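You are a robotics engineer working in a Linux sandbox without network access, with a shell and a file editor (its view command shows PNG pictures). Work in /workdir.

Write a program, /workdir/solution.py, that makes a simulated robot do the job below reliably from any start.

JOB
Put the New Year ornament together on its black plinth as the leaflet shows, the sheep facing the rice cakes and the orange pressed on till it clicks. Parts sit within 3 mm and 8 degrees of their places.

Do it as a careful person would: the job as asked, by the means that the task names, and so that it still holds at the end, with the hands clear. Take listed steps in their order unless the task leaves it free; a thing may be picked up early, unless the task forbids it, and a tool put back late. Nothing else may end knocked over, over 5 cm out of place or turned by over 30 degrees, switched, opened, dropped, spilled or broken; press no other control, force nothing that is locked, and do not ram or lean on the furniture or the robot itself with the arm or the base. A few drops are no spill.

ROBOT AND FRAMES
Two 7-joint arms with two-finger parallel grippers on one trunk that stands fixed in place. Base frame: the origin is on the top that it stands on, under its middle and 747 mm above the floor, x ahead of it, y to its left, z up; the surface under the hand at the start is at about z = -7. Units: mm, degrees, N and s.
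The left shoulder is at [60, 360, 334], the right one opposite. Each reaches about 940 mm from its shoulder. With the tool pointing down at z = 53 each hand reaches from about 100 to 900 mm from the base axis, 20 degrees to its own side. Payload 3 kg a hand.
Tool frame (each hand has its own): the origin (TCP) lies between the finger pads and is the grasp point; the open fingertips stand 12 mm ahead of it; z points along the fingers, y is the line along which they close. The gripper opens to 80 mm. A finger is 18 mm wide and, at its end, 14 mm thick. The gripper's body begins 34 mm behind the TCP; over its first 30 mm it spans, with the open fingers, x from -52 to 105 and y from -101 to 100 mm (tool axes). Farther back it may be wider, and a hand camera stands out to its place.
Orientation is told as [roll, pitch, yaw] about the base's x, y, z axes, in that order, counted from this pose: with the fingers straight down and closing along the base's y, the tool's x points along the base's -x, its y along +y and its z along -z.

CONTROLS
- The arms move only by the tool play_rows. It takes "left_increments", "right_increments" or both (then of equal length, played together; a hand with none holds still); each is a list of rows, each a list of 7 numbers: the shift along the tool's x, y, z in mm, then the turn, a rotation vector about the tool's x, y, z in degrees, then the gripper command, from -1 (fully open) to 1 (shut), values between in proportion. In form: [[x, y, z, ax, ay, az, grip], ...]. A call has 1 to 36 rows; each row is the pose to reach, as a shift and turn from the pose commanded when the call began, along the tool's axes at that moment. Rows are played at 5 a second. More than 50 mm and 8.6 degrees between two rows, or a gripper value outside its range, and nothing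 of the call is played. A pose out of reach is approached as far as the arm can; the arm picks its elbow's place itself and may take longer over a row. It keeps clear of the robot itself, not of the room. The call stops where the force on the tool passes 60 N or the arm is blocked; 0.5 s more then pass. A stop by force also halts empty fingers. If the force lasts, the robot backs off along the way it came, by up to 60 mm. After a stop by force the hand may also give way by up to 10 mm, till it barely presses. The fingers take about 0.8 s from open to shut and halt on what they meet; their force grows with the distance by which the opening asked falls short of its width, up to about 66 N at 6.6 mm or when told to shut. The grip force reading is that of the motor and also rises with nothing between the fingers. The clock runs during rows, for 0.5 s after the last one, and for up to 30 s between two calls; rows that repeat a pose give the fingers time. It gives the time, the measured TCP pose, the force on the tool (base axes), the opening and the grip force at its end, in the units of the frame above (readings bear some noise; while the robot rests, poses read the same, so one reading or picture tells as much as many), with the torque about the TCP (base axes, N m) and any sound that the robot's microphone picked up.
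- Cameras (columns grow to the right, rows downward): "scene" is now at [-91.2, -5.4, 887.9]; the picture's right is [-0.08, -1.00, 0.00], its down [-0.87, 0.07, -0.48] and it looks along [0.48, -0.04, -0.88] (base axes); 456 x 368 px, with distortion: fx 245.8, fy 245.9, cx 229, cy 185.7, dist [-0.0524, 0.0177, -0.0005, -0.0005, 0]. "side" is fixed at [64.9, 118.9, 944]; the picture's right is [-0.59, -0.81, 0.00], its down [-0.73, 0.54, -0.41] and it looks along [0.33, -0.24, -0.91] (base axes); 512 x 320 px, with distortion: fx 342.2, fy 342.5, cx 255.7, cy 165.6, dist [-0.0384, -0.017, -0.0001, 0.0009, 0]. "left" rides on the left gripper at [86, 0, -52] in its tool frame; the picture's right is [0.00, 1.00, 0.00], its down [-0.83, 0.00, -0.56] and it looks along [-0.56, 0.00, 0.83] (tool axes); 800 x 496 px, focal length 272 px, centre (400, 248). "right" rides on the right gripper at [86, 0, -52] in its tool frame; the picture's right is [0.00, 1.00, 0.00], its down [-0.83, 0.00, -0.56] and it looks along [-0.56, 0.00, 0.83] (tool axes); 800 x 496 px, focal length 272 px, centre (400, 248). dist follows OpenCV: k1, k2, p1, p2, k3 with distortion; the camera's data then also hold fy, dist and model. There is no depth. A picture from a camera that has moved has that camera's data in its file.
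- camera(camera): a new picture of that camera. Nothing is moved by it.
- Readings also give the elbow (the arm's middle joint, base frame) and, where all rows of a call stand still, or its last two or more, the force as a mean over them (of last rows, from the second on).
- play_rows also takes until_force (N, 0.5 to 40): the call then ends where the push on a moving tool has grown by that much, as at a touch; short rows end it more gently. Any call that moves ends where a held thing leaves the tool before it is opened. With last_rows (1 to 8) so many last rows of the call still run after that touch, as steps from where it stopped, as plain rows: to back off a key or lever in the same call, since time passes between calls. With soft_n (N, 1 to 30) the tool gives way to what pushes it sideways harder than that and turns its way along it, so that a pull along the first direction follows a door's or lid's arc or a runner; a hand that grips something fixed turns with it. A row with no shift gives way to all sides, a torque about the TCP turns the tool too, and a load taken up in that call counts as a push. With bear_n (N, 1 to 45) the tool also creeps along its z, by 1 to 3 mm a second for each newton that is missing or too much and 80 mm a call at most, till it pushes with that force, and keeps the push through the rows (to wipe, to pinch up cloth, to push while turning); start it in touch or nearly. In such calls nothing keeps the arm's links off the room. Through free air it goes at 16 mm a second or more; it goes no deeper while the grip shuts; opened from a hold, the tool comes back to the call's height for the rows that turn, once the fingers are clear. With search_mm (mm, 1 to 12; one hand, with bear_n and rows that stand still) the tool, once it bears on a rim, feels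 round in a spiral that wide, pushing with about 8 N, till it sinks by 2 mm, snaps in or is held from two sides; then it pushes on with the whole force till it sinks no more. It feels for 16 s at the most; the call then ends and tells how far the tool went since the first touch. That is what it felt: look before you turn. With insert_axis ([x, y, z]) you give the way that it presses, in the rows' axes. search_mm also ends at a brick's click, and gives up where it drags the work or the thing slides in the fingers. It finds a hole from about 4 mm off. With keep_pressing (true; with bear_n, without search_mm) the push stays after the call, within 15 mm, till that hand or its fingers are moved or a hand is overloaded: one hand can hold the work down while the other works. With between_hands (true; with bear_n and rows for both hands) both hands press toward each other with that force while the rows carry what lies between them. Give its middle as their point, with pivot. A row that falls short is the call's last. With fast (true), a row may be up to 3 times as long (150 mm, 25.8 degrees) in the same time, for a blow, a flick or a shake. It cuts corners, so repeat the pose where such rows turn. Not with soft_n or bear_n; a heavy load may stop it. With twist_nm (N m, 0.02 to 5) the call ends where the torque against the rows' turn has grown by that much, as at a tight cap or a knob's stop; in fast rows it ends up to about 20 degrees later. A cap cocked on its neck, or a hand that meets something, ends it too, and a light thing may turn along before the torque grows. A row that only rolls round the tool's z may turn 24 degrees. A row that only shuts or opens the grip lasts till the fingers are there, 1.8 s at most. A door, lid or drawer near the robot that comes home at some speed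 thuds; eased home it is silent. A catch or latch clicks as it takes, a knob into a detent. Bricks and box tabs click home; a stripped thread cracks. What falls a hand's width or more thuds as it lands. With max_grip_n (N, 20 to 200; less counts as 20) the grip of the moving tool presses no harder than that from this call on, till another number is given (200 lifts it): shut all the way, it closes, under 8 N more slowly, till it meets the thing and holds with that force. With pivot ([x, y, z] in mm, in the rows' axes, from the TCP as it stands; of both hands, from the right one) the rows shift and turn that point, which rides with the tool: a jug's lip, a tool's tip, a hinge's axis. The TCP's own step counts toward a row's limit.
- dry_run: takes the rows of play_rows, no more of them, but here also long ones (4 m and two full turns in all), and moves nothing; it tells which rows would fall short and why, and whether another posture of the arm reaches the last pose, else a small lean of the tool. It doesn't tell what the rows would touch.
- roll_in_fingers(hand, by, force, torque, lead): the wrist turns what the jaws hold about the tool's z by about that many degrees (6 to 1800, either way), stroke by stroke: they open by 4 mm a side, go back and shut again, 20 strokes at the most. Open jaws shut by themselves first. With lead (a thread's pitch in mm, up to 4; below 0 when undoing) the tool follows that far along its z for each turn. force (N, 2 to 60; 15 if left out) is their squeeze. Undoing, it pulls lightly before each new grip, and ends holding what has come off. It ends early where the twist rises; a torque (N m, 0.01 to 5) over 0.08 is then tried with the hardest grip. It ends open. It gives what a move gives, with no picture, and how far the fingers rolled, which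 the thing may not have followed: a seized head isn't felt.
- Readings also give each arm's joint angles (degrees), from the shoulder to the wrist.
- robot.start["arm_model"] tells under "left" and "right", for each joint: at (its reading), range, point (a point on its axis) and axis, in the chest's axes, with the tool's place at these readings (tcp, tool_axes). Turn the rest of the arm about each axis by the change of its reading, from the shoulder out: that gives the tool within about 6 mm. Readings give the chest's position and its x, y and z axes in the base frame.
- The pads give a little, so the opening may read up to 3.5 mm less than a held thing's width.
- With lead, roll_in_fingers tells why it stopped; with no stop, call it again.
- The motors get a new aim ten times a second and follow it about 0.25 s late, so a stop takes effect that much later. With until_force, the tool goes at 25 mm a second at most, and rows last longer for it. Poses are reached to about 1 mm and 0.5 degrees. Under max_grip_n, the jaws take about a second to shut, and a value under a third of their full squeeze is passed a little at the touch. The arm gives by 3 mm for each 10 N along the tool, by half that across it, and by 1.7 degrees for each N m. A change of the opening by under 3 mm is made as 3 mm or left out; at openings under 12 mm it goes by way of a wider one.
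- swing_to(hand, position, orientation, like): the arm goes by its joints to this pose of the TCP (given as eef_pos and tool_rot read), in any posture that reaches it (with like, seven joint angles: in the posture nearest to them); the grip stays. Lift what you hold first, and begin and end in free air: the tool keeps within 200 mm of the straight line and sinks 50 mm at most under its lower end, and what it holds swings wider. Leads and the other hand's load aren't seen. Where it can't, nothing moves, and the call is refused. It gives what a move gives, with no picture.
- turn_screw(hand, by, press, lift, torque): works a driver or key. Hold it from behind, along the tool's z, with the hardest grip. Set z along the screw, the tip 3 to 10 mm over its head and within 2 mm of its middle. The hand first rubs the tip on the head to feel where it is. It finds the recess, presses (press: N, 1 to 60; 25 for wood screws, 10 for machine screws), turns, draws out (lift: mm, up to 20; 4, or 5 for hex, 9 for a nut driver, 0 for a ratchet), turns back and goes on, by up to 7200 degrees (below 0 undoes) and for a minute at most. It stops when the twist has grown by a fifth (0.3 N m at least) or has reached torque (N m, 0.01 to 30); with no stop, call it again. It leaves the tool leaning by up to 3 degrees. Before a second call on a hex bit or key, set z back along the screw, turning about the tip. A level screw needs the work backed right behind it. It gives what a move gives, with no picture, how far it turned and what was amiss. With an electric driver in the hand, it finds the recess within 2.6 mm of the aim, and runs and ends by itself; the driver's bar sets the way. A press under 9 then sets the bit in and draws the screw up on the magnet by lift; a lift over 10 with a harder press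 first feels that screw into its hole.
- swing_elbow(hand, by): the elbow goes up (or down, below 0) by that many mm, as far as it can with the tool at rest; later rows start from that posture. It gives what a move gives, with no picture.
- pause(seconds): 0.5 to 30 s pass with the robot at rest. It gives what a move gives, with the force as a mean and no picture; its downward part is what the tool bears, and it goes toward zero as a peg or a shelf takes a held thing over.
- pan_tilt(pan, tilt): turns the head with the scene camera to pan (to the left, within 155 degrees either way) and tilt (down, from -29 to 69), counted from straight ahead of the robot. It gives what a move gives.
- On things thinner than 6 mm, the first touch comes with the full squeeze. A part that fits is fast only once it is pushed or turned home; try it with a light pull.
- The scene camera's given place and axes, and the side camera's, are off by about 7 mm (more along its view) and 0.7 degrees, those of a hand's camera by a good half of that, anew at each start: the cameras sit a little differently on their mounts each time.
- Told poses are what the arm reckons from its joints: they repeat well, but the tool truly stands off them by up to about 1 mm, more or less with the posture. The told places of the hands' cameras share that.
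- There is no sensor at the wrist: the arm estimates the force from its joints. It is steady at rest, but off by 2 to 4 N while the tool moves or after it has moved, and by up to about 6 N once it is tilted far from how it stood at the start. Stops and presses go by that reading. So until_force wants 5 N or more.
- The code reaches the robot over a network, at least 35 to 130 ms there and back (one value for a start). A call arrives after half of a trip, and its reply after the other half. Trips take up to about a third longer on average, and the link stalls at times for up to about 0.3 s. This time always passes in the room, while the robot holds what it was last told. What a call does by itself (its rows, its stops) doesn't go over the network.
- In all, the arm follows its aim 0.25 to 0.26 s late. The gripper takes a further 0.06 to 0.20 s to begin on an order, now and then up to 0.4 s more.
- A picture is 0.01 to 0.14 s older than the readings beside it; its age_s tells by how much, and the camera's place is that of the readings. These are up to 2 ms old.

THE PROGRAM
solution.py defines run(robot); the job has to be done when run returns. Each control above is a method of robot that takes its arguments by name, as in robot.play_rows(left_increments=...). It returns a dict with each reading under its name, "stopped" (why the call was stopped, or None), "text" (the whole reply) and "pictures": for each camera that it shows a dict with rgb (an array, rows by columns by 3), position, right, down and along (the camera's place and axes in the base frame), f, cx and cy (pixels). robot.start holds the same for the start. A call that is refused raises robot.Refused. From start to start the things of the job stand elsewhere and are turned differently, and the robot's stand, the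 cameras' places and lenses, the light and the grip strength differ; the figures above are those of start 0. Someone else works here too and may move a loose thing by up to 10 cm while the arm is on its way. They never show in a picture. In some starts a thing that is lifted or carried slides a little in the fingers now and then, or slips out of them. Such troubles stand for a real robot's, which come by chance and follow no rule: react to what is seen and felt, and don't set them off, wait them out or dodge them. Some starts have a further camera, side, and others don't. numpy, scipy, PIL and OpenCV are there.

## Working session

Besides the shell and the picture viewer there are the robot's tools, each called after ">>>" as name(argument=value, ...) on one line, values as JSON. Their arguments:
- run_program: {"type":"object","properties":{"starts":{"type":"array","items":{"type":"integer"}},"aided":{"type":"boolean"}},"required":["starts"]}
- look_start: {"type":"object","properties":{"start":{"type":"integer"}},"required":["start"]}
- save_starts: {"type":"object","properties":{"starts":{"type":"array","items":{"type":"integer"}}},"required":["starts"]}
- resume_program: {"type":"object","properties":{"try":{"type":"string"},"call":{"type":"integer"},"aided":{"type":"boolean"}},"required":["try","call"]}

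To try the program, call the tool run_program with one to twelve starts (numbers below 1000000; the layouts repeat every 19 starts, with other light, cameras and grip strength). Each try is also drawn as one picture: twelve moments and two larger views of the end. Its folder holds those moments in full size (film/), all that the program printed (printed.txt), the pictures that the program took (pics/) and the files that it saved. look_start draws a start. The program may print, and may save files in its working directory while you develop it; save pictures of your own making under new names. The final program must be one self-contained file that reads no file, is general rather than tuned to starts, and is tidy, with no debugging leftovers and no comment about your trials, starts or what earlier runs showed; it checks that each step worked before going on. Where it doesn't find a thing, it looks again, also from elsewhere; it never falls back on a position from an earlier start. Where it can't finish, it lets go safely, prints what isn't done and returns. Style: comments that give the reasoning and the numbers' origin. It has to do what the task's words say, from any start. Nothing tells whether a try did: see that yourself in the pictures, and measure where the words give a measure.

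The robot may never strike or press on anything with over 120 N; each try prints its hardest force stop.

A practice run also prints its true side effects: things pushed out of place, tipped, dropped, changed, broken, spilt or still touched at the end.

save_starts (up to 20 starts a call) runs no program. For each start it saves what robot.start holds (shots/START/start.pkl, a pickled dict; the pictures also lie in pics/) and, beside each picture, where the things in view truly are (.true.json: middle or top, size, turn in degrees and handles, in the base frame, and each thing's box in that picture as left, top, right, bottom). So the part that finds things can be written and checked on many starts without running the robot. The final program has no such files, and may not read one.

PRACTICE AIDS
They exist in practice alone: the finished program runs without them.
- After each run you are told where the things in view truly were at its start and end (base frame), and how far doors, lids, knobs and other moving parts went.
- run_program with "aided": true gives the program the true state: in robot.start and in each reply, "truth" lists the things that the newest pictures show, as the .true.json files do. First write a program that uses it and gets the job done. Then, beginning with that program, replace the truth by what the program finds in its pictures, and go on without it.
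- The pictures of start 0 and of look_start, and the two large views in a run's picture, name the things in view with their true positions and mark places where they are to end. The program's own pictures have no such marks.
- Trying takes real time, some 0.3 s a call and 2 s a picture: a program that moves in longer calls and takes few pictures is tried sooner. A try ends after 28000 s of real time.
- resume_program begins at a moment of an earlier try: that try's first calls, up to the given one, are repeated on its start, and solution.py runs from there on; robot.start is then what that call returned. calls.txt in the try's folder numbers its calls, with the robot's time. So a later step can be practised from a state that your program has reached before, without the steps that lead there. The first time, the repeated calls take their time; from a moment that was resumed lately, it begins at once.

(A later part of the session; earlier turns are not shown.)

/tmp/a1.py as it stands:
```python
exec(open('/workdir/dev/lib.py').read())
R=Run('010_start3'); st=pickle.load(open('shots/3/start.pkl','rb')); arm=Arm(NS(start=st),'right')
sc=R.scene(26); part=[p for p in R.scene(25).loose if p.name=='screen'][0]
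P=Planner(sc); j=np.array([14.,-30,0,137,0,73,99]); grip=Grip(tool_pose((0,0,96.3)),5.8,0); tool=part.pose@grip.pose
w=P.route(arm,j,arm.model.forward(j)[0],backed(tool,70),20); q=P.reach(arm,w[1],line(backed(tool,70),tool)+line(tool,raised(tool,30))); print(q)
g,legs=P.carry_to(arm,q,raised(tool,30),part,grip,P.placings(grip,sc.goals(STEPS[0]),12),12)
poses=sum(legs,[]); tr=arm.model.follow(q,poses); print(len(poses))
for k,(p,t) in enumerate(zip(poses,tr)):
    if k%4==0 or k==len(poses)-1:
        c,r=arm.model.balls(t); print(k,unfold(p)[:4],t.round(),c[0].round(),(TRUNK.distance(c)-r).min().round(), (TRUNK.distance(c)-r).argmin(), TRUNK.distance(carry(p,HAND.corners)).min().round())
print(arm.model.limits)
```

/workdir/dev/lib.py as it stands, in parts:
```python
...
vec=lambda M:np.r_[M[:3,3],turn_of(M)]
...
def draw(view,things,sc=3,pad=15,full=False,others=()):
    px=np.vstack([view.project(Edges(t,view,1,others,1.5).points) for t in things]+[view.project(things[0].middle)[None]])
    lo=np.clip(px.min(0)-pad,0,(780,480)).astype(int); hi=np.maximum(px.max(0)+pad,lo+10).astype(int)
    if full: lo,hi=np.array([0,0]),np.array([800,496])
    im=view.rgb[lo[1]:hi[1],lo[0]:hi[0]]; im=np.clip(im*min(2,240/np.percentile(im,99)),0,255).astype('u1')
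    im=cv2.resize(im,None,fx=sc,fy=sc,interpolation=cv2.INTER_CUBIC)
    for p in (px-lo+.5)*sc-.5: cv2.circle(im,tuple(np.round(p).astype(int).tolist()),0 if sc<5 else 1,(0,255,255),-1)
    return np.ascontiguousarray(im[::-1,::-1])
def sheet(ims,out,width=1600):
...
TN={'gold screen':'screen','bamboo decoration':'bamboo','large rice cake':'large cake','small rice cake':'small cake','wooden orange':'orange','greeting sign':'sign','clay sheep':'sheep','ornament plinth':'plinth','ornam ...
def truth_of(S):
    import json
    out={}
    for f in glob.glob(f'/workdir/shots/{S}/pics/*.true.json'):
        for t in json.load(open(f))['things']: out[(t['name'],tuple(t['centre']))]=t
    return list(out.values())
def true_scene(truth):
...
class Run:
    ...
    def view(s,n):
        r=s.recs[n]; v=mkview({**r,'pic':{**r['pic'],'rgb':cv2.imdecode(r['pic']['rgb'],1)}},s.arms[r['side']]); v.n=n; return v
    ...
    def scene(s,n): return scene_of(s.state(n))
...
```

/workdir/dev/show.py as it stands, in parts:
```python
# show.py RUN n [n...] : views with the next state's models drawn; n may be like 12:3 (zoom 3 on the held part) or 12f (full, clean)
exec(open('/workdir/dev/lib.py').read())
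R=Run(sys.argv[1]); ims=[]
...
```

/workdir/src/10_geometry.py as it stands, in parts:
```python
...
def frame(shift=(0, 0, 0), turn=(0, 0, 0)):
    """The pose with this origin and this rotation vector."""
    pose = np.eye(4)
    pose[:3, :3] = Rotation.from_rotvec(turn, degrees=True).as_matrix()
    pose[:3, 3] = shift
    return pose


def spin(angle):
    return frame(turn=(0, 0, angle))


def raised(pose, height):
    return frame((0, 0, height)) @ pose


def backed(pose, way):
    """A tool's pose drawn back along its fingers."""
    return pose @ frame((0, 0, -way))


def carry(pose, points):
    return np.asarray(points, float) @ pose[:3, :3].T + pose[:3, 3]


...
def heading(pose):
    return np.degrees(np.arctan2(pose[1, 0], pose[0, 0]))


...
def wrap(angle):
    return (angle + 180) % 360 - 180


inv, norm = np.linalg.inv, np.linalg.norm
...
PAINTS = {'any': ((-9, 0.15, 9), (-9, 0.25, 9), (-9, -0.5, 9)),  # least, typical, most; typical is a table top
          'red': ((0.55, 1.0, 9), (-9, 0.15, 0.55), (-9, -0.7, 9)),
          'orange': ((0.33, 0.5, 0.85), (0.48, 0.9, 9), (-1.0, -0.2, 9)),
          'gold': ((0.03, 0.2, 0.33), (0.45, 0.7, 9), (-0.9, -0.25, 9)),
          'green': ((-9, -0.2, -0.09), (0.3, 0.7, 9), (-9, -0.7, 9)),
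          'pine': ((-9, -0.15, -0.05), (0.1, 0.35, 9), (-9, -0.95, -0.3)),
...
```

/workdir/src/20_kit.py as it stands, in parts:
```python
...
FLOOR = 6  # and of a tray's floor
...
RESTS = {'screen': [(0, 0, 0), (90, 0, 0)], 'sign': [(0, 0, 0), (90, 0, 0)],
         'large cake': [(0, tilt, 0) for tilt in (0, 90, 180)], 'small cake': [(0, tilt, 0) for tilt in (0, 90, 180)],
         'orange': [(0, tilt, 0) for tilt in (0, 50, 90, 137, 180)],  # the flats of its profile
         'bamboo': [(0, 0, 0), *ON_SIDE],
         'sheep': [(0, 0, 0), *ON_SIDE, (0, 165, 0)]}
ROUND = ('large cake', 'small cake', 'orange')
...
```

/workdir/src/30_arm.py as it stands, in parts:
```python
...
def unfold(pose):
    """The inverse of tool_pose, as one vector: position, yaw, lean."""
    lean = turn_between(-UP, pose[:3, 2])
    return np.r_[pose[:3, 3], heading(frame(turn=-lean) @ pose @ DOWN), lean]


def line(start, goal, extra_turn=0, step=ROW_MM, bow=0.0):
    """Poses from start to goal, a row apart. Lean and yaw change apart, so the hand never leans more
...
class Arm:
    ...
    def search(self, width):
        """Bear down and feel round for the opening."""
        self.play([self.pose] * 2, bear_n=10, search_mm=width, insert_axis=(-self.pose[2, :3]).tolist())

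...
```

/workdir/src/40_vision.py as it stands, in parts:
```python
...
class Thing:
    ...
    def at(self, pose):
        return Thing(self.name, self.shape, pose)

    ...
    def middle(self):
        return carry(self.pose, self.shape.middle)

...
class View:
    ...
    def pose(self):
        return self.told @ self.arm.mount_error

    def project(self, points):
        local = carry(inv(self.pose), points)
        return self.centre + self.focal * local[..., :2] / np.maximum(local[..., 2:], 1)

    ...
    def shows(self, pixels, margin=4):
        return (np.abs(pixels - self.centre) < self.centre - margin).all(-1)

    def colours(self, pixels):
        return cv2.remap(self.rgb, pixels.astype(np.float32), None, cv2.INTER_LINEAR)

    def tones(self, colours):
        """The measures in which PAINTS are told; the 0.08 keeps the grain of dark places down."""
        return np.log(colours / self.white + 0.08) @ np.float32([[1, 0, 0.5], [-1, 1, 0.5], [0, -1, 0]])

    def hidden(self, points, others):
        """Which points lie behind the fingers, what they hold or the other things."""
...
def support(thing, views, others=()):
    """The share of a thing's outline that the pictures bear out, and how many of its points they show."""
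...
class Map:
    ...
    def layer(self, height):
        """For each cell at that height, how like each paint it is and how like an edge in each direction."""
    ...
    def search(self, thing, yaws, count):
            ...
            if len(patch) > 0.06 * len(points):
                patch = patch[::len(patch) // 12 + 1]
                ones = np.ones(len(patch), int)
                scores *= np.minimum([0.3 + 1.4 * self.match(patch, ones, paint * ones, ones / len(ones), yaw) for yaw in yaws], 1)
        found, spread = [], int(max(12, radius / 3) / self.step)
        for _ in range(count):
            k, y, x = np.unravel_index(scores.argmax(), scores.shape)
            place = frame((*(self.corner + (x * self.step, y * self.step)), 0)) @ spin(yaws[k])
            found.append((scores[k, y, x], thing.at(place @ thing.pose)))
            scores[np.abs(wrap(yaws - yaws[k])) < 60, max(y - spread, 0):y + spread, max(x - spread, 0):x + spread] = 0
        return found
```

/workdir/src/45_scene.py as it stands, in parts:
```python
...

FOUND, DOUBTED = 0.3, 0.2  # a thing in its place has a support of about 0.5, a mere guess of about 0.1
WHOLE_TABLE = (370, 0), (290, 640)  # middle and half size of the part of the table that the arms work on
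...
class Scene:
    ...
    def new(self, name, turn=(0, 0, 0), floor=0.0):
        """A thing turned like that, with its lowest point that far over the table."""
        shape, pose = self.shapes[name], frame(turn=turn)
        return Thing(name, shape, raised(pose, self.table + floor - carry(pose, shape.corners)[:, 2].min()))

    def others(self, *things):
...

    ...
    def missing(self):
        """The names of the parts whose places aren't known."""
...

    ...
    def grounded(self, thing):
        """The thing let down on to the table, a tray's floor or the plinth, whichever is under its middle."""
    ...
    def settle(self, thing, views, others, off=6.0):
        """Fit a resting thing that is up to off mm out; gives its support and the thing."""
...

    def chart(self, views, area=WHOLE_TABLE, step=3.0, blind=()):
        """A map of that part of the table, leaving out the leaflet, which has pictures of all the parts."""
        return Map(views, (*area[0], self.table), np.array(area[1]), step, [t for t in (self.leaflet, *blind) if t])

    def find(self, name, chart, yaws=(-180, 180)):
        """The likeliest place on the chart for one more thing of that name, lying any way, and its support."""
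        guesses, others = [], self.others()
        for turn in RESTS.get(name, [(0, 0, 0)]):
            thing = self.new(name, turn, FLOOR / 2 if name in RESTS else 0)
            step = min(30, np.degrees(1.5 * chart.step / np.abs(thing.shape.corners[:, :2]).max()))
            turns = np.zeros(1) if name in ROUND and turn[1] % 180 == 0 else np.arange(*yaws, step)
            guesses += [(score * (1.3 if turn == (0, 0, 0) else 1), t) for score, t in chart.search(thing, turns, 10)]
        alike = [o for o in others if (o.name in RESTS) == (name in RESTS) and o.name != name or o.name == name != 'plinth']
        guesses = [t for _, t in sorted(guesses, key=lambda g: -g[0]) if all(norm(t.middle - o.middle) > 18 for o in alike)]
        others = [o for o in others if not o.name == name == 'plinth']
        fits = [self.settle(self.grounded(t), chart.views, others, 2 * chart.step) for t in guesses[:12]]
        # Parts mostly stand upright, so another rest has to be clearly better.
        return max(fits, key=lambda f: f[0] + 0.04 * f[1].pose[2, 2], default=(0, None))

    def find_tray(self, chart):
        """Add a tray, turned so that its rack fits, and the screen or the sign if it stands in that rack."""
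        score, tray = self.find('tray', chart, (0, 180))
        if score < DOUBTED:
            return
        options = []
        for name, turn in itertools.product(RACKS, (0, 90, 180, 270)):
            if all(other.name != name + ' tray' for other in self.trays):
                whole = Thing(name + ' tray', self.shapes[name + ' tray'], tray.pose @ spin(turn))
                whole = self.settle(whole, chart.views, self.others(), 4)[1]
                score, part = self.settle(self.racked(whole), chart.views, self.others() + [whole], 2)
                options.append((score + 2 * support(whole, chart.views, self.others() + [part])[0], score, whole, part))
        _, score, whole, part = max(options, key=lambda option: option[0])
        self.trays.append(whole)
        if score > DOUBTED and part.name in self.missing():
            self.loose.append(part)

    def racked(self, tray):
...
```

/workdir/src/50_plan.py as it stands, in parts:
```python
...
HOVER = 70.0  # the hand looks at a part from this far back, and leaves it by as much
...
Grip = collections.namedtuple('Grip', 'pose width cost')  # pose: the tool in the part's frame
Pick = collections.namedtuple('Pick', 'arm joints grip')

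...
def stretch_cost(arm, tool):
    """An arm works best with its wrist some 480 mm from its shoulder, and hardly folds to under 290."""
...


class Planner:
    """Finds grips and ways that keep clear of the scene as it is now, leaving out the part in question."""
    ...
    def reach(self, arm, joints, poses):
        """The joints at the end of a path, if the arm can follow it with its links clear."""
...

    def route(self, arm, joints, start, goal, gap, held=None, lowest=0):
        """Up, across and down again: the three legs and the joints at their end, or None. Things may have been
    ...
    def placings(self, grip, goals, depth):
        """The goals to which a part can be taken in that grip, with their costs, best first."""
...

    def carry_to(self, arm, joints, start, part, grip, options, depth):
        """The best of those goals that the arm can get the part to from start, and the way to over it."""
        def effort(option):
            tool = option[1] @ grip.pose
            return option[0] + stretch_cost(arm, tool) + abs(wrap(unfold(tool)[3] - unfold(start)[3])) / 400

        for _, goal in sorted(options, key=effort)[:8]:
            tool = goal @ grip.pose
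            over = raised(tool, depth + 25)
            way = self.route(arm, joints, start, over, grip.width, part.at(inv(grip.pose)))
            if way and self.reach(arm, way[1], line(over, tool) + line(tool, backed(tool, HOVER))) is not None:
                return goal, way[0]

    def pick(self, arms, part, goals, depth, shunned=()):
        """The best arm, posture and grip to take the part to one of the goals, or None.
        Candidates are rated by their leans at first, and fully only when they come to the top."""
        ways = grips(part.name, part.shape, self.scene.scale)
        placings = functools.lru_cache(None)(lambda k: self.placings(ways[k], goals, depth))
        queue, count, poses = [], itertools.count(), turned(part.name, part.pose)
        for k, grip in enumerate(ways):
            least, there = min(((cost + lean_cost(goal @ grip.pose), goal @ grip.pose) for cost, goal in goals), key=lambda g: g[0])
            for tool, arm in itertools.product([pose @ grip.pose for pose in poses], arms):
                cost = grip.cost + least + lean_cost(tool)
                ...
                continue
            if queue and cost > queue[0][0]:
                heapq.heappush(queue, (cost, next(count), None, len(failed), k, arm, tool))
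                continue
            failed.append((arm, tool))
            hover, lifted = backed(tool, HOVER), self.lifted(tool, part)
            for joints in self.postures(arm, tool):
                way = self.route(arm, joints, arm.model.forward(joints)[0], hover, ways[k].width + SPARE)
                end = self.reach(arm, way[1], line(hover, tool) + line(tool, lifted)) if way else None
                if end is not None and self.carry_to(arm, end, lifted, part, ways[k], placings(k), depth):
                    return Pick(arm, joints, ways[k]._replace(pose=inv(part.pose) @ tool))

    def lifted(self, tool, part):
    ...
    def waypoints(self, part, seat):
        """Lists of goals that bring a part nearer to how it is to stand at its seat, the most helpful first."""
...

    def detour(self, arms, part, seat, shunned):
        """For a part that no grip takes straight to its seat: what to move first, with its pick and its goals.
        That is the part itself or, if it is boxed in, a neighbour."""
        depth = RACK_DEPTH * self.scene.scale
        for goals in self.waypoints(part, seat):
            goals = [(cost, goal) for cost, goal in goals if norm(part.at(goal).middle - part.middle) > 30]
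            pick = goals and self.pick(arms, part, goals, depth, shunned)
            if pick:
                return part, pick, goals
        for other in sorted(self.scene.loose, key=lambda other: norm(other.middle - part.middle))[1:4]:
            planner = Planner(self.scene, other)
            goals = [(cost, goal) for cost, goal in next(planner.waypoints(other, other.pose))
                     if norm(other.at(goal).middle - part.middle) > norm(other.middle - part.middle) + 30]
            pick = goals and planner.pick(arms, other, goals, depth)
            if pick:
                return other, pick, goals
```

```bash
cd /workdir && export OMP_NUM_THREADS=1 OPENBLAS_NUM_THREADS=1 && cat > /tmp/a2.py <<'E'
exec(open('/workdir/dev/lib.py').read())
R=Run('010_start3'); sc=R.scene(18); views=[R.view(n) for n in (6,7,8,15,16,17)]
T=true_scene(truth_of(3))
for t in T.others(): print(t.name,vec(t.pose))
chart=sc.chart(views,blind=[sc.plinth])
sheep=[t for t in T.loose if t.name=='sheep'][0]
print('settle truth',sc.settle(sheep,views,sc.others())[0])
for turn in RESTS['sheep']:
    th=sc.new('sheep',turn,3); r=chart.search(th,np.arange(-180,180,12),10); print(turn,[(round(float(s),2),t.middle[:2].round().tolist(),round(heading(t.pose))) for s,t in r[:10]])
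ims=[]
for h in (0,18,36):
    L=chart.layer(h)
    for p in ('white','wood','red'): ims.append(cv2.cvtColor((L[list(PAINTS).index(p)][40:140,20:110]*255).clip(0,255).astype('u1').repeat(2,0).repeat(2,1),cv2.COLOR_GRAY2RGB))
ims+= [draw(views[k],[sheep],4,40) for k in (4,5)]
sheet(ims,'v/a.png',1700)
E
python /tmp/a2.py
```

```text
plinth [ 265.  -60.   -6.   -0.   -0. -150.]
screen tray [ 319. -265.   -6.    0.    0.  -85.]
large cake [236.   191.    -0.95   0.     0.   -85.  ]
small cake [ 267.   -226.     -0.95    0.      0.    -85.  ]
screen [ 383. -279.   -1.    0.    0.  -85.]
bamboo [240. 126.  -6.   0.   0.  -6.]
bamboo [ 300. -310.   -1.    0.    0.  163.]
sign [327. 199.  -1.   0.   0. -85.]
sheep [ 320.32 -366.17   -6.      0.      0.     -3.  ]
orange [300. 131.  -6.   0.   0. 171.]
settle truth 0.46835633460955733
(0, 0, 0) [(0.29, [317.0, -367.0], -12), (0.22, [320.0, -352.0], -36), (0.2, [575.0, 518.0], 96), (0.2, [575.0, 515.0], -84), (0.18, [317.0, -355.0], 36), (0.18, [578.0, 503.0], 96), (0.17, [563.0, 503.0], 96), (0.14, [317.0, -364.0], -108), (0.13, [560.0, 512.0], -84), (0.12, [560.0, 518.0], 84)]
(0, 90, 0) [(0.63, [578.0, 503.0], 84), (0.56, [578.0, 518.0], -84), (0.5, [326.0, -367.0], -180), (0.49, [575.0, 509.0], 0), (0.48, [563.0, 500.0], 96), (0.48, [578.0, 515.0], 84), (0.46, [563.0, 521.0], -84), (0.45, [572.0, 530.0], 0), (0.42, [563.0, 515.0], 96), (0.42, [575.0, 524.0], -180)]
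(0, -90, 0) [(0.58, [308.0, -364.0], -180), (0.45, [335.0, -361.0], 0), (0.33, [329.0, -367.0], -84), (0.32, [326.0, -349.0], 96), (0.29, [311.0, -367.0], 120), (0.26, [326.0, -364.0], 96), (0.25, [314.0, -364.0], -120), (0.24, [311.0, -352.0], 168), (0.22, [647.0, -610.0], -84), (0.2, [329.0, -349.0], 24)]
(90, 0, 0) [(0.67, [581.0, 509.0], 96), (0.65, [587.0, 509.0], -180), (0.65, [581.0, 524.0], 84), (0.61, [581.0, 539.0], -84), (0.6, [320.0, -361.0], -24), (0.5, [578.0, 536.0], 96), (0.47, [578.0, 521.0], -60), (0.43, [320.0, -367.0], -84), (0.42, [572.0, 533.0], 0), (0.38, [584.0, 533.0], -180)]
(-90, 0, 0) [(0.69, [578.0, 536.0], -84), (0.62, [578.0, 521.0], -84), (0.53, [581.0, 512.0], 84), (0.53, [584.0, 536.0], -180), (0.52, [572.0, 509.0], 0), (0.5, [578.0, 530.0], 84), (0.49, [587.0, 512.0], -180), (0.45, [326.0, -367.0], 72), (0.42, [578.0, 506.0], -96), (0.37, [572.0, 530.0], 0)]
(0, 165, 0) [(0.52, [332.0, 494.0], 96), (0.51, [332.0, 509.0], -84), (0.5, [575.0, 509.0], -96), (0.5, [575.0, 521.0], -96), (0.49, [353.0, 470.0], 0), (0.47, [368.0, 479.0], -168), (0.46, [332.0, -358.0], 96), (0.46, [332.0, 494.0], -84), (0.45, [335.0, 479.0], -72), (0.43, [578.0, 509.0], 180)]
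```

View /workdir/v/a.png

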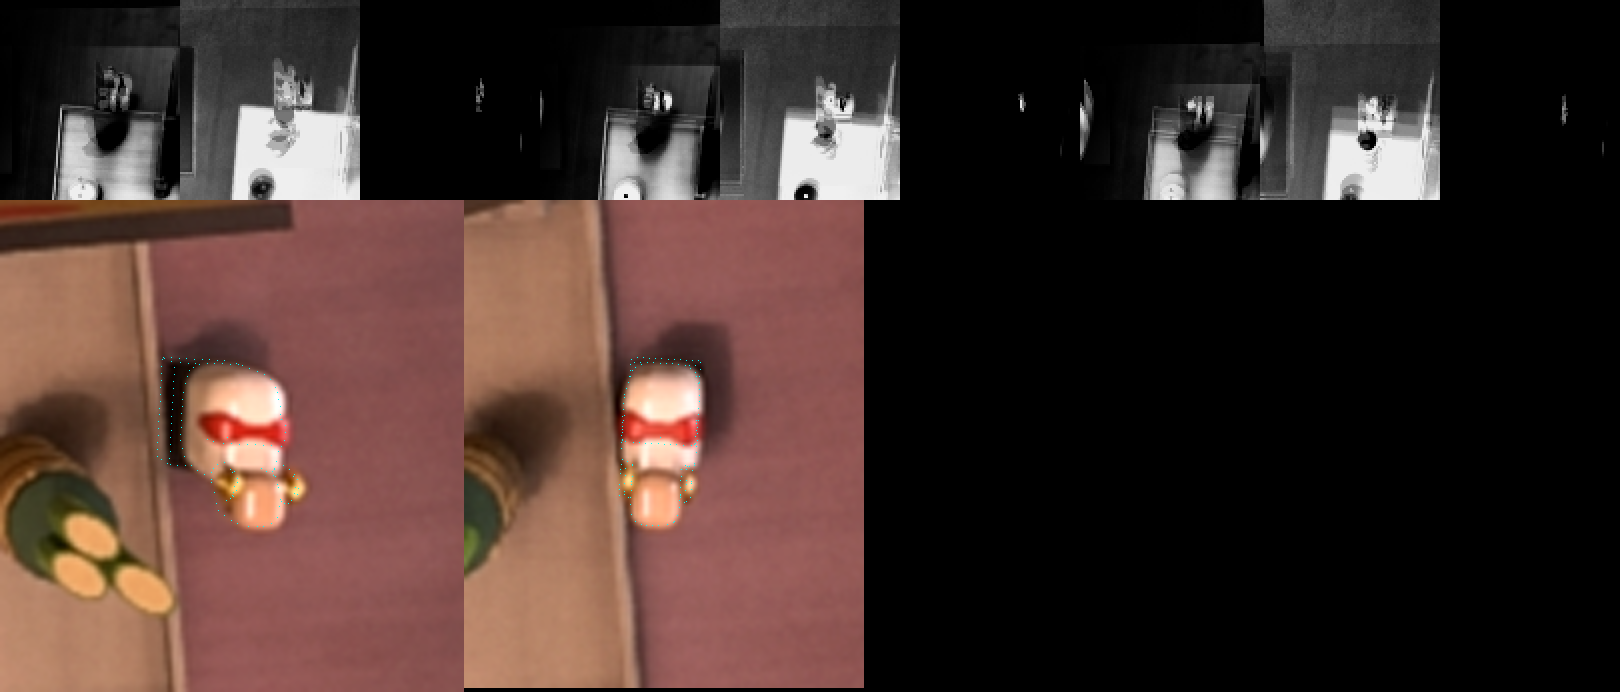

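```bash
cd /workdir && export OMP_NUM_THREADS=1 OPENBLAS_NUM_THREADS=1 && sed -i 's/R.scene(25)/R.scene(24)/' /tmp/a1.py && python /tmp/a1.py
```

```text
[ 14.1   -9.88   0.06 168.41   0.13  21.32  99.07]
41
0 [ 382.81 -278.61  163.91  -85.04] [ 14. -18.   0. 168.   0.  30.  99.] [  39. -365.  660.] 62.0 2 146.0
4 [ 375.3  -264.58  202.2   -61.13] [ 20. -26.  -3. 167.  -2.  39.  80.] [  -1. -387.  654.] 56.0 10 143.0
8 [ 365.29 -245.87  202.2   -29.26] [ 27. -27.  -8. 168.  -5.  39.  54.] [   1. -403.  652.] 55.0 10 151.0
12 [ 355.28 -227.16  202.2     2.61] [ 34. -28. -12. 168.  -9.  40.  28.] [   6. -418.  651.] 54.0 10 128.0
16 [ 345.27 -208.45  202.2    34.48] [ 42. -29. -17. 168. -12.  40.   2.] [  15. -432.  649.] 54.0 10 122.0
20 [ 335.26 -189.74  202.2    66.35] [ 50. -29. -21. 168. -16.  41. -24.] [  27. -445.  648.] 53.0 10 147.0
24 [ 325.25 -171.03  202.2    98.22] [ 57. -29. -26. 167. -19.  41. -49.] [  42. -455.  646.] 52.0 10 141.0
28 [ 315.24 -152.32  202.2   130.1 ] [ 65. -30. -31. 166. -22.  42. -75.] [  59. -463.  644.] 51.0 10 142.0
32 [ 305.22 -133.61  202.2   161.97] [  73.  -30.  -35.  165.  -25.   42. -101.] [  78. -468.  642.] 50.0 10 149.0
36 [ 295.21 -114.9   202.2  -166.16] [  82.  -30.  -41.  164.  -28.   43. -127.] [  98. -470.  639.] 49.0 10 181.0
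40 [ 290.21 -105.55  146.33 -150.23] [  90.  -18.  -49.  165.  -28.   30. -142.] [ 123. -405.  651.] 46.0 2 172.0
[[-164.  -99. -164.    6. -164.  -33. -209.]
 [ 164.   99.  164.  174.  164.  179.  119.]]
```

```bash
cd /workdir && export OMP_NUM_THREADS=1 OPENBLAS_NUM_THREADS=1 && cat > /tmp/a3.py <<'E'
exec(open('/workdir/dev/lib.py').read())
for d in ('010_start3','010_start0'):
  R=Run(d); sc=R.scene(18); T=true_scene(truth_of(int(d.split('start')[1])))
  for n in range(0,18):
    v=R.view(n); out=[]
    for t in T.loose+[T.leaflet]:
        if t.name in('sheep','large cake','small cake','leaflet'):
            p=carry(t.pose,np.array({'sheep':(10,0,31),'large cake':(15,0,22),'small cake':(12,0,18),'leaflet':(0,-88,15)}[t.name])*sc.scale)
            px=v.project(p[None])
            if v.shows(px)[0] and not v.hidden(p[None],[])[0]: c=v.colours(px[None])[0,0]; out.append(f'{t.name[:3]} {c.round()} {v.tones(c)}')
    if n in(0,2,6,7,8,9,15,16,17): print(n,v.white,*out)
ims=[np.ascontiguousarray(Run(d).view(n).rgb.astype('u1')[::-1,::-1]) for d,n in (('010_start3',16),('010_start3',17),('010_start3',8),('010_start0',17))]
sheet(ims,'v/a.png')
E
python /tmp/a3.py
```

```text
0 [224. 204. 173.] lar [255. 255. 229.] [-0.09 -0.05  0.24] sma [251. 254. 250.] [-0.1  -0.14  0.23] she [255. 255. 237.] [-0.09 -0.09  0.24] lea [247. 225. 191.] [-0.   -0.    0.17]
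2 [198. 171. 141.] lar [238. 243. 174.] [-0.15  0.13  0.33] lea [158. 139. 115.] [-0.02 -0.   -0.12]
6 [211. 192. 170.] lar [230. 237. 205.] [-0.11  0.02  0.21] sma [226. 232. 214.] [-0.11 -0.04  0.2 ] she [229. 229. 200.] [-0.09  0.02  0.2 ] lea [207. 187. 158.] [0.01 0.04 0.06]
7 [233. 214. 181.] lar [243. 249. 214.] [-0.1  -0.01  0.17] sma [239. 244. 230.] [-0.1  -0.1   0.15] lea [220. 199. 167.] [0.01 0.01 0.02]
8 [196. 174. 145.] lar [233. 239. 202.] [-0.14 -0.01  0.31] lea [215. 194. 163.] [-0.02 -0.01  0.17]
9 [234. 183. 171.] lar [255. 192. 157.] [0.03 0.12 0.14] sma [255. 224. 205.] [-0.11  0.02  0.21] she [255. 211. 183.] [-0.05  0.07  0.18] lea [209. 159. 147.] [ 0.02  0.01 -0.04]
15 [211. 164. 153.] lar [255. 198. 162.] [0.   0.12 0.25] sma [255. 226. 208.] [-0.12  0.01  0.32] she [251. 199. 174.] [-0.02  0.06  0.25] lea [199. 152. 141.] [0.02 0.01 0.02]
16 [230. 176. 164.] lar [253. 186. 153.] [0.04 0.11 0.15] sma [255. 222. 202.] [-0.12  0.02  0.23] she [255. 205. 177.] [-0.04  0.07  0.2 ] lea [213. 163. 153.] [ 0.   -0.    0.01]
17 [200. 153. 144.] sma [233. 203. 186.] [-0.12  0.02  0.28] she [228. 184. 161.] [-0.05  0.07  0.22] lea [191. 145. 135.] [0.01 0.   0.03]
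0 [195. 189. 165.] lar [245. 255. 236.] [-0.07 -0.06  0.32] sma [244. 255. 251.] [-0.07 -0.11  0.32] she [244. 254. 216.] [-0.07  0.03  0.32] lea [195. 188. 165.] [0.   0.   0.08]
2 [172. 162. 134.] lar [233. 242. 206.] [-0.09 -0.03  0.41] she [177. 169. 130.] [-0.01  0.07  0.11]
6 [194. 190. 166.] lar [239. 255. 230.] [-0.08 -0.03  0.31] sma [233. 251. 250.] [-0.09 -0.13  0.29] she [229. 234. 190.] [-0.04  0.07  0.25] lea [143. 136. 117.] [ 0.03  0.01 -0.21]
7 [163. 161. 141.] lar [192. 207. 180.] [-0.08  0.01  0.27] she [186. 203. 190.] [-0.09 -0.06  0.25] lea [149. 143. 125.] [ 0.02  0.   -0.02]
8 [181. 174. 150.] lar [234. 253. 224.] [-0.11 -0.03  0.37]
9 [210. 175. 160.] lar [255. 247. 212.] [-0.14  0.06  0.33] sma [255. 251. 217.] [-0.16  0.05  0.34] she [255. 220. 180.] [-0.03  0.1   0.27] lea [200. 168. 152.] [-0.01  0.01  0.04]
15 [194. 162. 145.] lar [251. 216. 184.] [-0.03  0.04  0.33] sma [251. 222. 199.] [-0.06  0.    0.35] she [213. 175. 143.] [0.02 0.08 0.16] lea [103.  80.  71.] [ 0.06  0.01 -0.52]
16 [193. 160. 146.] lar [255. 230. 195.] [-0.08  0.07  0.38] sma [255. 231. 198.] [-0.08  0.06  0.38] she [242. 199. 163.] [0.01 0.1  0.28]
17 [181. 151. 138.] sma [253. 220. 190.] [-0.04  0.06  0.41] she [229. 189. 155.] [0.01 0.1  0.29] lea [173. 142. 130.] [ 0.02 -0.    0.03]
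```

View /workdir/v/a.png

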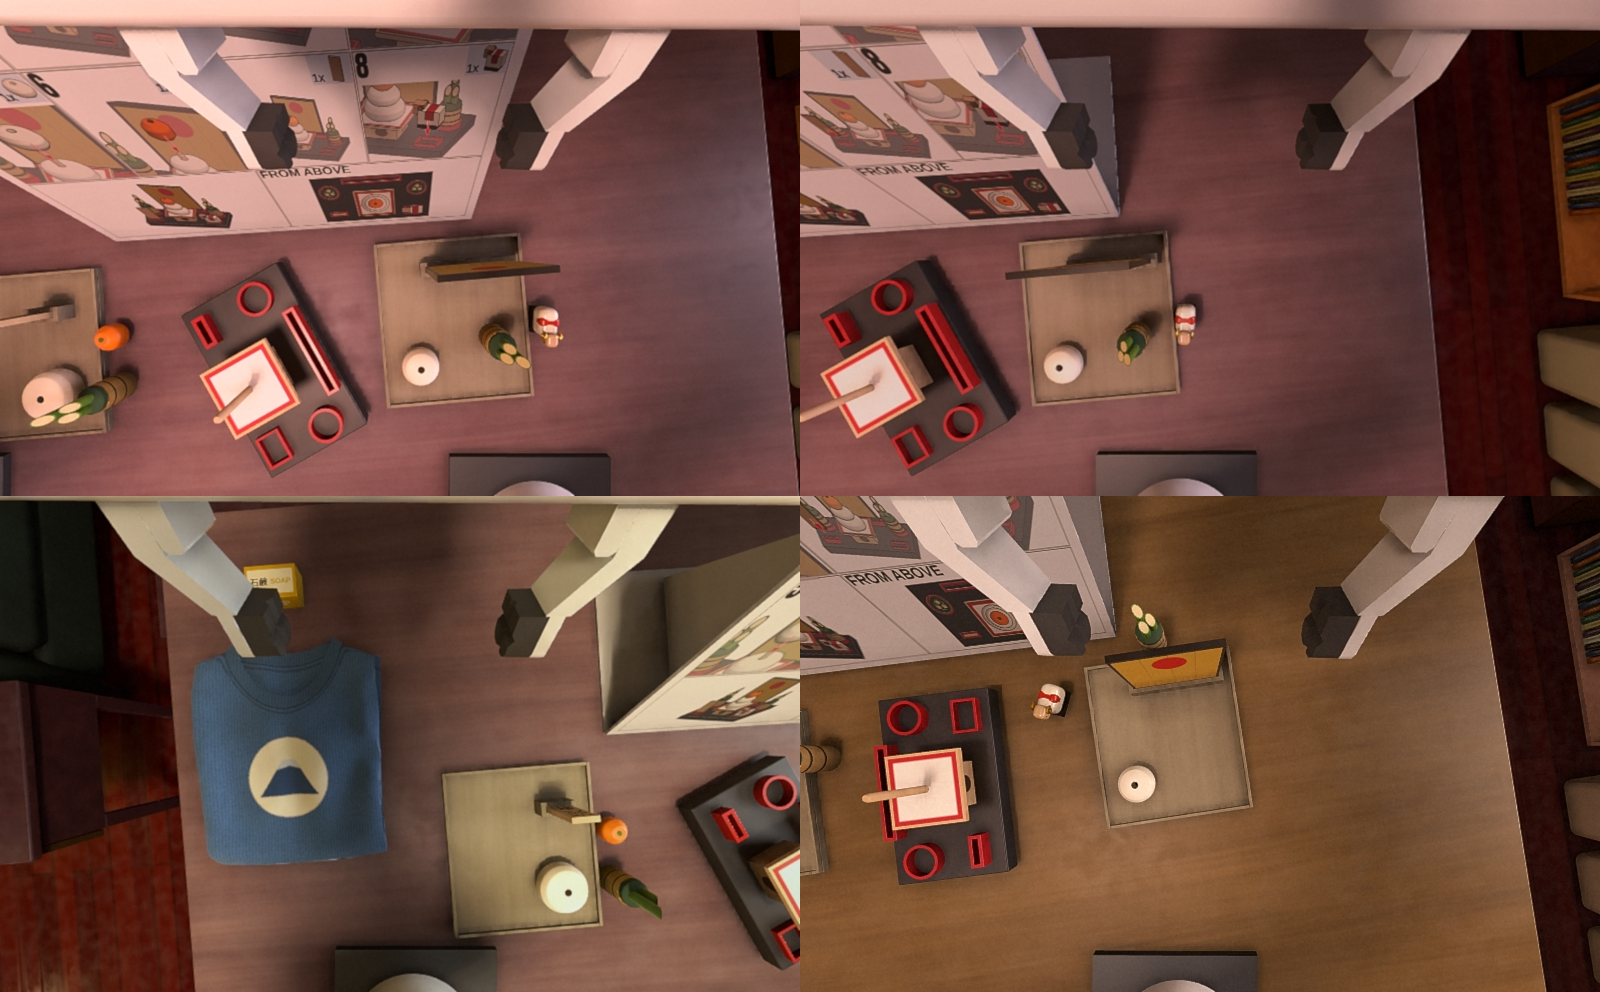

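```bash
cd /workdir && export OMP_NUM_THREADS=1 OPENBLAS_NUM_THREADS=1 && cp -r src src_v2 && cat > /tmp/a4.py <<'E'
exec(open('/workdir/dev/lib.py').read())
import os
for S in sorted(map(int,os.listdir('shots')),key=lambda s:(s%19,s)):
    tr=truth_of(S); pl=[t for t in tr if t['name']=='ornament plinth']
    print(S%19,S,pl and (pl[0]['centre'],pl[0]['yaw'],pl[0]['size'][0]),[(TN.get(t['name'],t['name']),t['tilt']) for t in tr if t.get('tilt') and t['name'] in TN and 'leaf' not in t['name']],[t['name'] for t in tr if t['name'] not in TN][:4])
print(truth_of(1)[:2])
E
python /tmp/a4.py | cut -c1-700
```

```text
0 0 ([352.0, -97.0, 42.0], 7.0, 207.0) [] ['blue t-shirt', 'yuzu soap']
0 19 ([352.0, -97.0, 42.0], 7.0, 207.0) [] ['yuzu soap', 'blue t-shirt']
0 38 ([352.0, -97.0, 42.0], 7.0, 207.0) [] ['blue t-shirt', 'yuzu soap']
1 1 ([216.0, 79.0, 49.0], 108.0, 217.0) [('bamboo', 90), ('orange', 136)] ['blue t-shirt', 'yuzu soap']
1 20 ([216.0, 79.0, 49.0], 108.0, 217.0) [] ['blue t-shirt', 'yuzu soap']
1 39 ([216.0, 79.0, 49.0], 108.0, 217.0) [] ['blue t-shirt', 'yuzu soap']
1 58 ([216.0, 79.0, 49.0], 108.0, 217.0) [] ['blue t-shirt', 'yuzu soap']
2 2 ([288.0, -88.0, 44.0], 165.0, 215.0) [('bamboo', 90)] ['blue t-shirt', 'yuzu soap']
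2 21 ([288.0, -88.0, 44.0], 165.0, 215.0) [('bamboo', 90)] ['blue t-shirt', 'yuzu soap']
2 40 ([288.0, -88.0, 44.0], 165.0, 215.0) [('bamboo', 90)] ['blue t-shirt', 'yuzu soap']
2 59 ([288.0, -88.0, 44.0], 165.0, 215.0) [('bamboo', 90)] ['yuzu soap', 'blue t-shirt']
3 3 ([265.0, -60.0, 43.0], -150.0, 211.0) [] ['yuzu soap', 'blue t-shirt']
3 22 ([265.0, -60.0, 43.0], -150.0, 211.0) [] ['yuzu soap', 'blue t-shirt']
4 4 ([318.0, 1.0, 47.0], 164.0, 208.0) [] ['blue t-shirt', 'yuzu soap']
5 5 ([290.0, -69.0, 50.0], -36.0, 215.0) [] ['yuzu soap', 'blue t-shirt']
6 6 ([274.0, -64.0, 46.0], -106.0, 207.0) [] ['blue t-shirt', 'yuzu soap']
7 7 [] [] []
7 26 [] [] []
7 45 [] [] []
8 8 ([285.0, 75.0, 42.0], -159.0, 207.0) [] ['blue t-shirt']
9 9 ([251.0, -52.0, 47.0], 103.0, 216.0) [] ['yuzu soap', 'blue t-shirt']
10 10 ([225.0, -92.0, 43.0], -77.0, 220.0) [] []
11 11 [] [] []
11 30 [] [] []
12 12 ([260.0, -5.0, 44.0], -127.0, 213.0) [] ['yuzu soap', 'blue t-shirt']
12 1000 ([260.0, -5.0, 44.0], -127.0, 213.0) [] ['yuzu soap', 'blue t-shirt']
12 50001 ([260.0, -5.0, 44.0], -127.0, 213.0) [] ['yuzu soap', 'blue t-shirt']
12 777777 ([260.0, -5.0, 44.0], -127.0, 213.0) [] ['yuzu soap', 'blue t-shirt']
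13 13 ([299.0, -70.0, 44.0], -145.0, 218.0) [] ['blue t-shirt', 'yuzu soap']
13 1001 ([299.0, -70.0, 44.0], -145.0, 218.0) [] ['blue t-shirt', 'yuzu soap']
13 50002 ([299.0, -70.0, 44.0], -145.0, 218.0) [] ['blue t-shirt', 'yuzu soap']
14 14 [] [] []
14 33 [] [] []
14 1002 [] [] []
15 15 ([273.0, 44.0, 50.0], -3.0, 218.0) [] ['blue t-shirt', 'yuzu soap']
16 16 ([285.0, 115.0, 41.0], 17.0, 205.0) [] ['blue t-shirt', 'yuzu soap']
17 17 [] [] []
17 36 [] [] []
18 18 ([294.0, -125.0, 50.0], 103.0, 212.0) [] ['yuzu soap', 'blue t-shirt']
[{'name': 'ornament plinth', 'centre': [216.0, 79.0, 49.0], 'size': [217.0, 128.0, 103.0], 'yaw': 108.0, 'tilt': 0, 'foot_top_z': [-2.0, 100.0], 'box': [0, 0, 226, 121]}, {'name': 'large rice cake', 'centre': [253.0, 262.0, 15.0], 'size': [55.0, 55.0, 23.0], 'yaw': -80.0, 'tilt': 0, 'foot_top_z': [4.0, 26.0], 'box': [250, 33, 304, 93]}]
```

```bash
cd /workdir && cat > /tmp/e1.py <<'E'
import re
def sub(f,a,b):
    s=open(f).read(); assert s.count(a)==1,(f,a[:60],s.count(a)); open(f,'w').write(s.replace(a,b))
def between(f,a,b,new):
    s=open(f).read(); i=s.index(a); j=s.index(b,i) if b else len(s); open(f,'w').write(s[:i]+new+s[j:])
f='src/45_scene.py'
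sub(f,"FOUND, DOUBTED = 0.3, 0.2  # a thing in its place has a support of about 0.5, a mere guess of about 0.1",
"SURE, FOUND, DOUBTED = 0.5, 0.3, 0.2  # a thing in its place has a support of 0.4 to 0.8, a mere guess of about 0.1")
sub(f,"    def chart(self, views",'''    def pin_down(self, thing, views, others, off=6.0):
        """Like settle. But an edge may be taken for its neighbour, so a poor fit is begun again from all round."""
        fits = [self.settle(thing, views, others, min(off, 4))]
        if fits[0][0] < SURE:
            fits += [self.settle(thing.at(frame(carry(spin(a), (off, 0, 0))) @ thing.pose), views, others, 0.75 * off)
                     for a in range(0, 360, 60)]
        return max(fits, key=lambda found: found[0])

    def chart(self, views''')
between(f,"    def find(self","    def find_tray",'''    def find(self, name, chart, yaws=(-180, 180)):
        """The likeliest place on the chart for one more thing of that name, lying any way, and its support."""
        others, finds = [o for o in self.others() if not o.name == name == 'plinth'], []
        taken = [o.middle for o in others if (o.name in RESTS) == (name in RESTS)]
        for turn in RESTS.get(name, [(0, 0, 0)]):
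            thing = self.new(name, turn, FLOOR / 2 if name in RESTS else 0)
            step = min(30, np.degrees(1.5 * chart.step / np.abs(thing.shape.corners[:, :2]).max()))
            turns = np.zeros(1) if name in ROUND and turn[1] % 180 == 0 else np.arange(*yaws, step)
            guesses = [t for t in chart.search(thing, turns, 14) if all(norm(t.middle - middle) > 18 for middle in taken)]
            fits = [self.settle(self.grounded(t), chart.views, others, 2 * chart.step) for t in guesses[:5 if finds else 10]]
            if fits:
                best = max(fits, key=lambda found: found[0])[1]
                finds.append(self.pin_down(self.grounded(best), chart.views, others, 1.5 * chart.step))
                if finds[-1][0] > SURE and name not in ROUND:  # those look much the same either way up
                    break
        # Parts mostly stand upright, so another rest has to be clearly better.
        return max(finds, key=lambda found: found[0] + 0.04 * found[1].pose[2, 2], default=(0, None))

''')
sub(f,"""        self.trays.append(whole)
        if score > DOUBTED and part.name in self.missing():
            self.loose.append(part)
""","""        self.trays.append(self.pin_down(self.grounded(whole), chart.views, self.others() + [part], 3)[1])
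        if score > DOUBTED and part.name in self.missing():
            self.loose.append(part)
""")
f='src/40_vision.py'
sub(f,"found.append((scores[k, y, x], thing.at(place @ thing.pose)))","found.append(thing.at(place @ thing.pose))")

f='src/50_plan.py'
sub(f,"Pick = collections.namedtuple('Pick', 'arm joints grip')",
"Pick = collections.namedtuple('Pick', 'arm joints grip legs rest')  # the way from that posture to over the part, and on from there")
between(f,"    def carry_to(","    def pick(",'''    def carries(self, arm, joints, start, part, grip, options, depth):
        """Ways to get the part from start to those goals, best first: each goal, the legs to over it, and the
        poses down to it and away."""
        def effort(option):
            tool = option[1] @ grip.pose
            return option[0] + stretch_cost(arm, tool) + abs(wrap(unfold(tool)[3] - unfold(start)[3])) / 400

        for _, goal in sorted(options, key=effort)[:8]:
            tool = goal @ grip.pose
            over = raised(tool, depth + 25)
            way = self.route(arm, joints, start, over, grip.width, part.at(inv(grip.pose)))
            rest = line(over, tool) + line(tool, backed(tool, HOVER))
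            if way and self.reach(arm, way[1], rest) is not None:
                yield goal, way[0], rest

''')
sub(f,'''    def pick(self, arms, part, goals, depth, shunned=()):
        """The best arm, posture and grip to take the part to one of the goals, or None.''',
'''    def picks(self, arms, part, goals, depth, shunned=()):
        """Arms, postures and grips that take the part to one of the goals, best first.''')
sub(f,'''                end = self.reach(arm, way[1], line(hover, tool) + line(tool, lifted)) if way else None
                if end is not None and self.carry_to(arm, end, lifted, part, ways[k], placings(k), depth):
                    return Pick(arm, joints, ways[k]._replace(pose=inv(part.pose) @ tool))
''','''                down_and_up = line(hover, tool) + line(tool, lifted)
                end = self.reach(arm, way[1], down_and_up) if way else None
                onward = end is not None and next(self.carries(arm, end, lifted, part, ways[k], placings(k), depth), None)
                if onward:
                    grip = ways[k]._replace(pose=inv(part.pose) @ tool)
                    yield Pick(arm, joints, grip, way[0], down_and_up + sum(onward[1], []) + onward[2])
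                    break
''')
between(f,"    def detour(",None,'''    def detours(self, part, seat):
        """For a part that no grip takes straight to its seat: what to move first, and to which goals.
        That is the part itself or, if it is boxed in, a neighbour."""
        for goals in self.waypoints(part, seat):
            yield part, [(cost, goal) for cost, goal in goals if norm(part.at(goal).middle - part.middle) > 30]
        for other in sorted(self.scene.loose, key=lambda other: norm(other.middle - part.middle))[1:4]:
            yield other, [(cost, goal) for cost, goal in next(Planner(self.scene, other).waypoints(other, other.pose))
                          if norm(other.at(goal).middle - part.middle) > norm(other.middle - part.middle) + 30]
''')
E
python /tmp/e1.py && grep -n "search(" src/*.py
```

```text
src/30_arm.py:173:        self.clicked |= bool(re.search('heard:.*(snap|click)', reply.get('text') or ''))
src/30_arm.py:214:    def search(self, width):
src/40_vision.py:252:    def search(self, thing, yaws, count):
src/45_scene.py:103:            guesses = [t for t in chart.search(thing, turns, 14) if all(norm(t.middle - middle) > 18 for middle in taken)]
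src/60_job.py:302:            arm.search(width)
```

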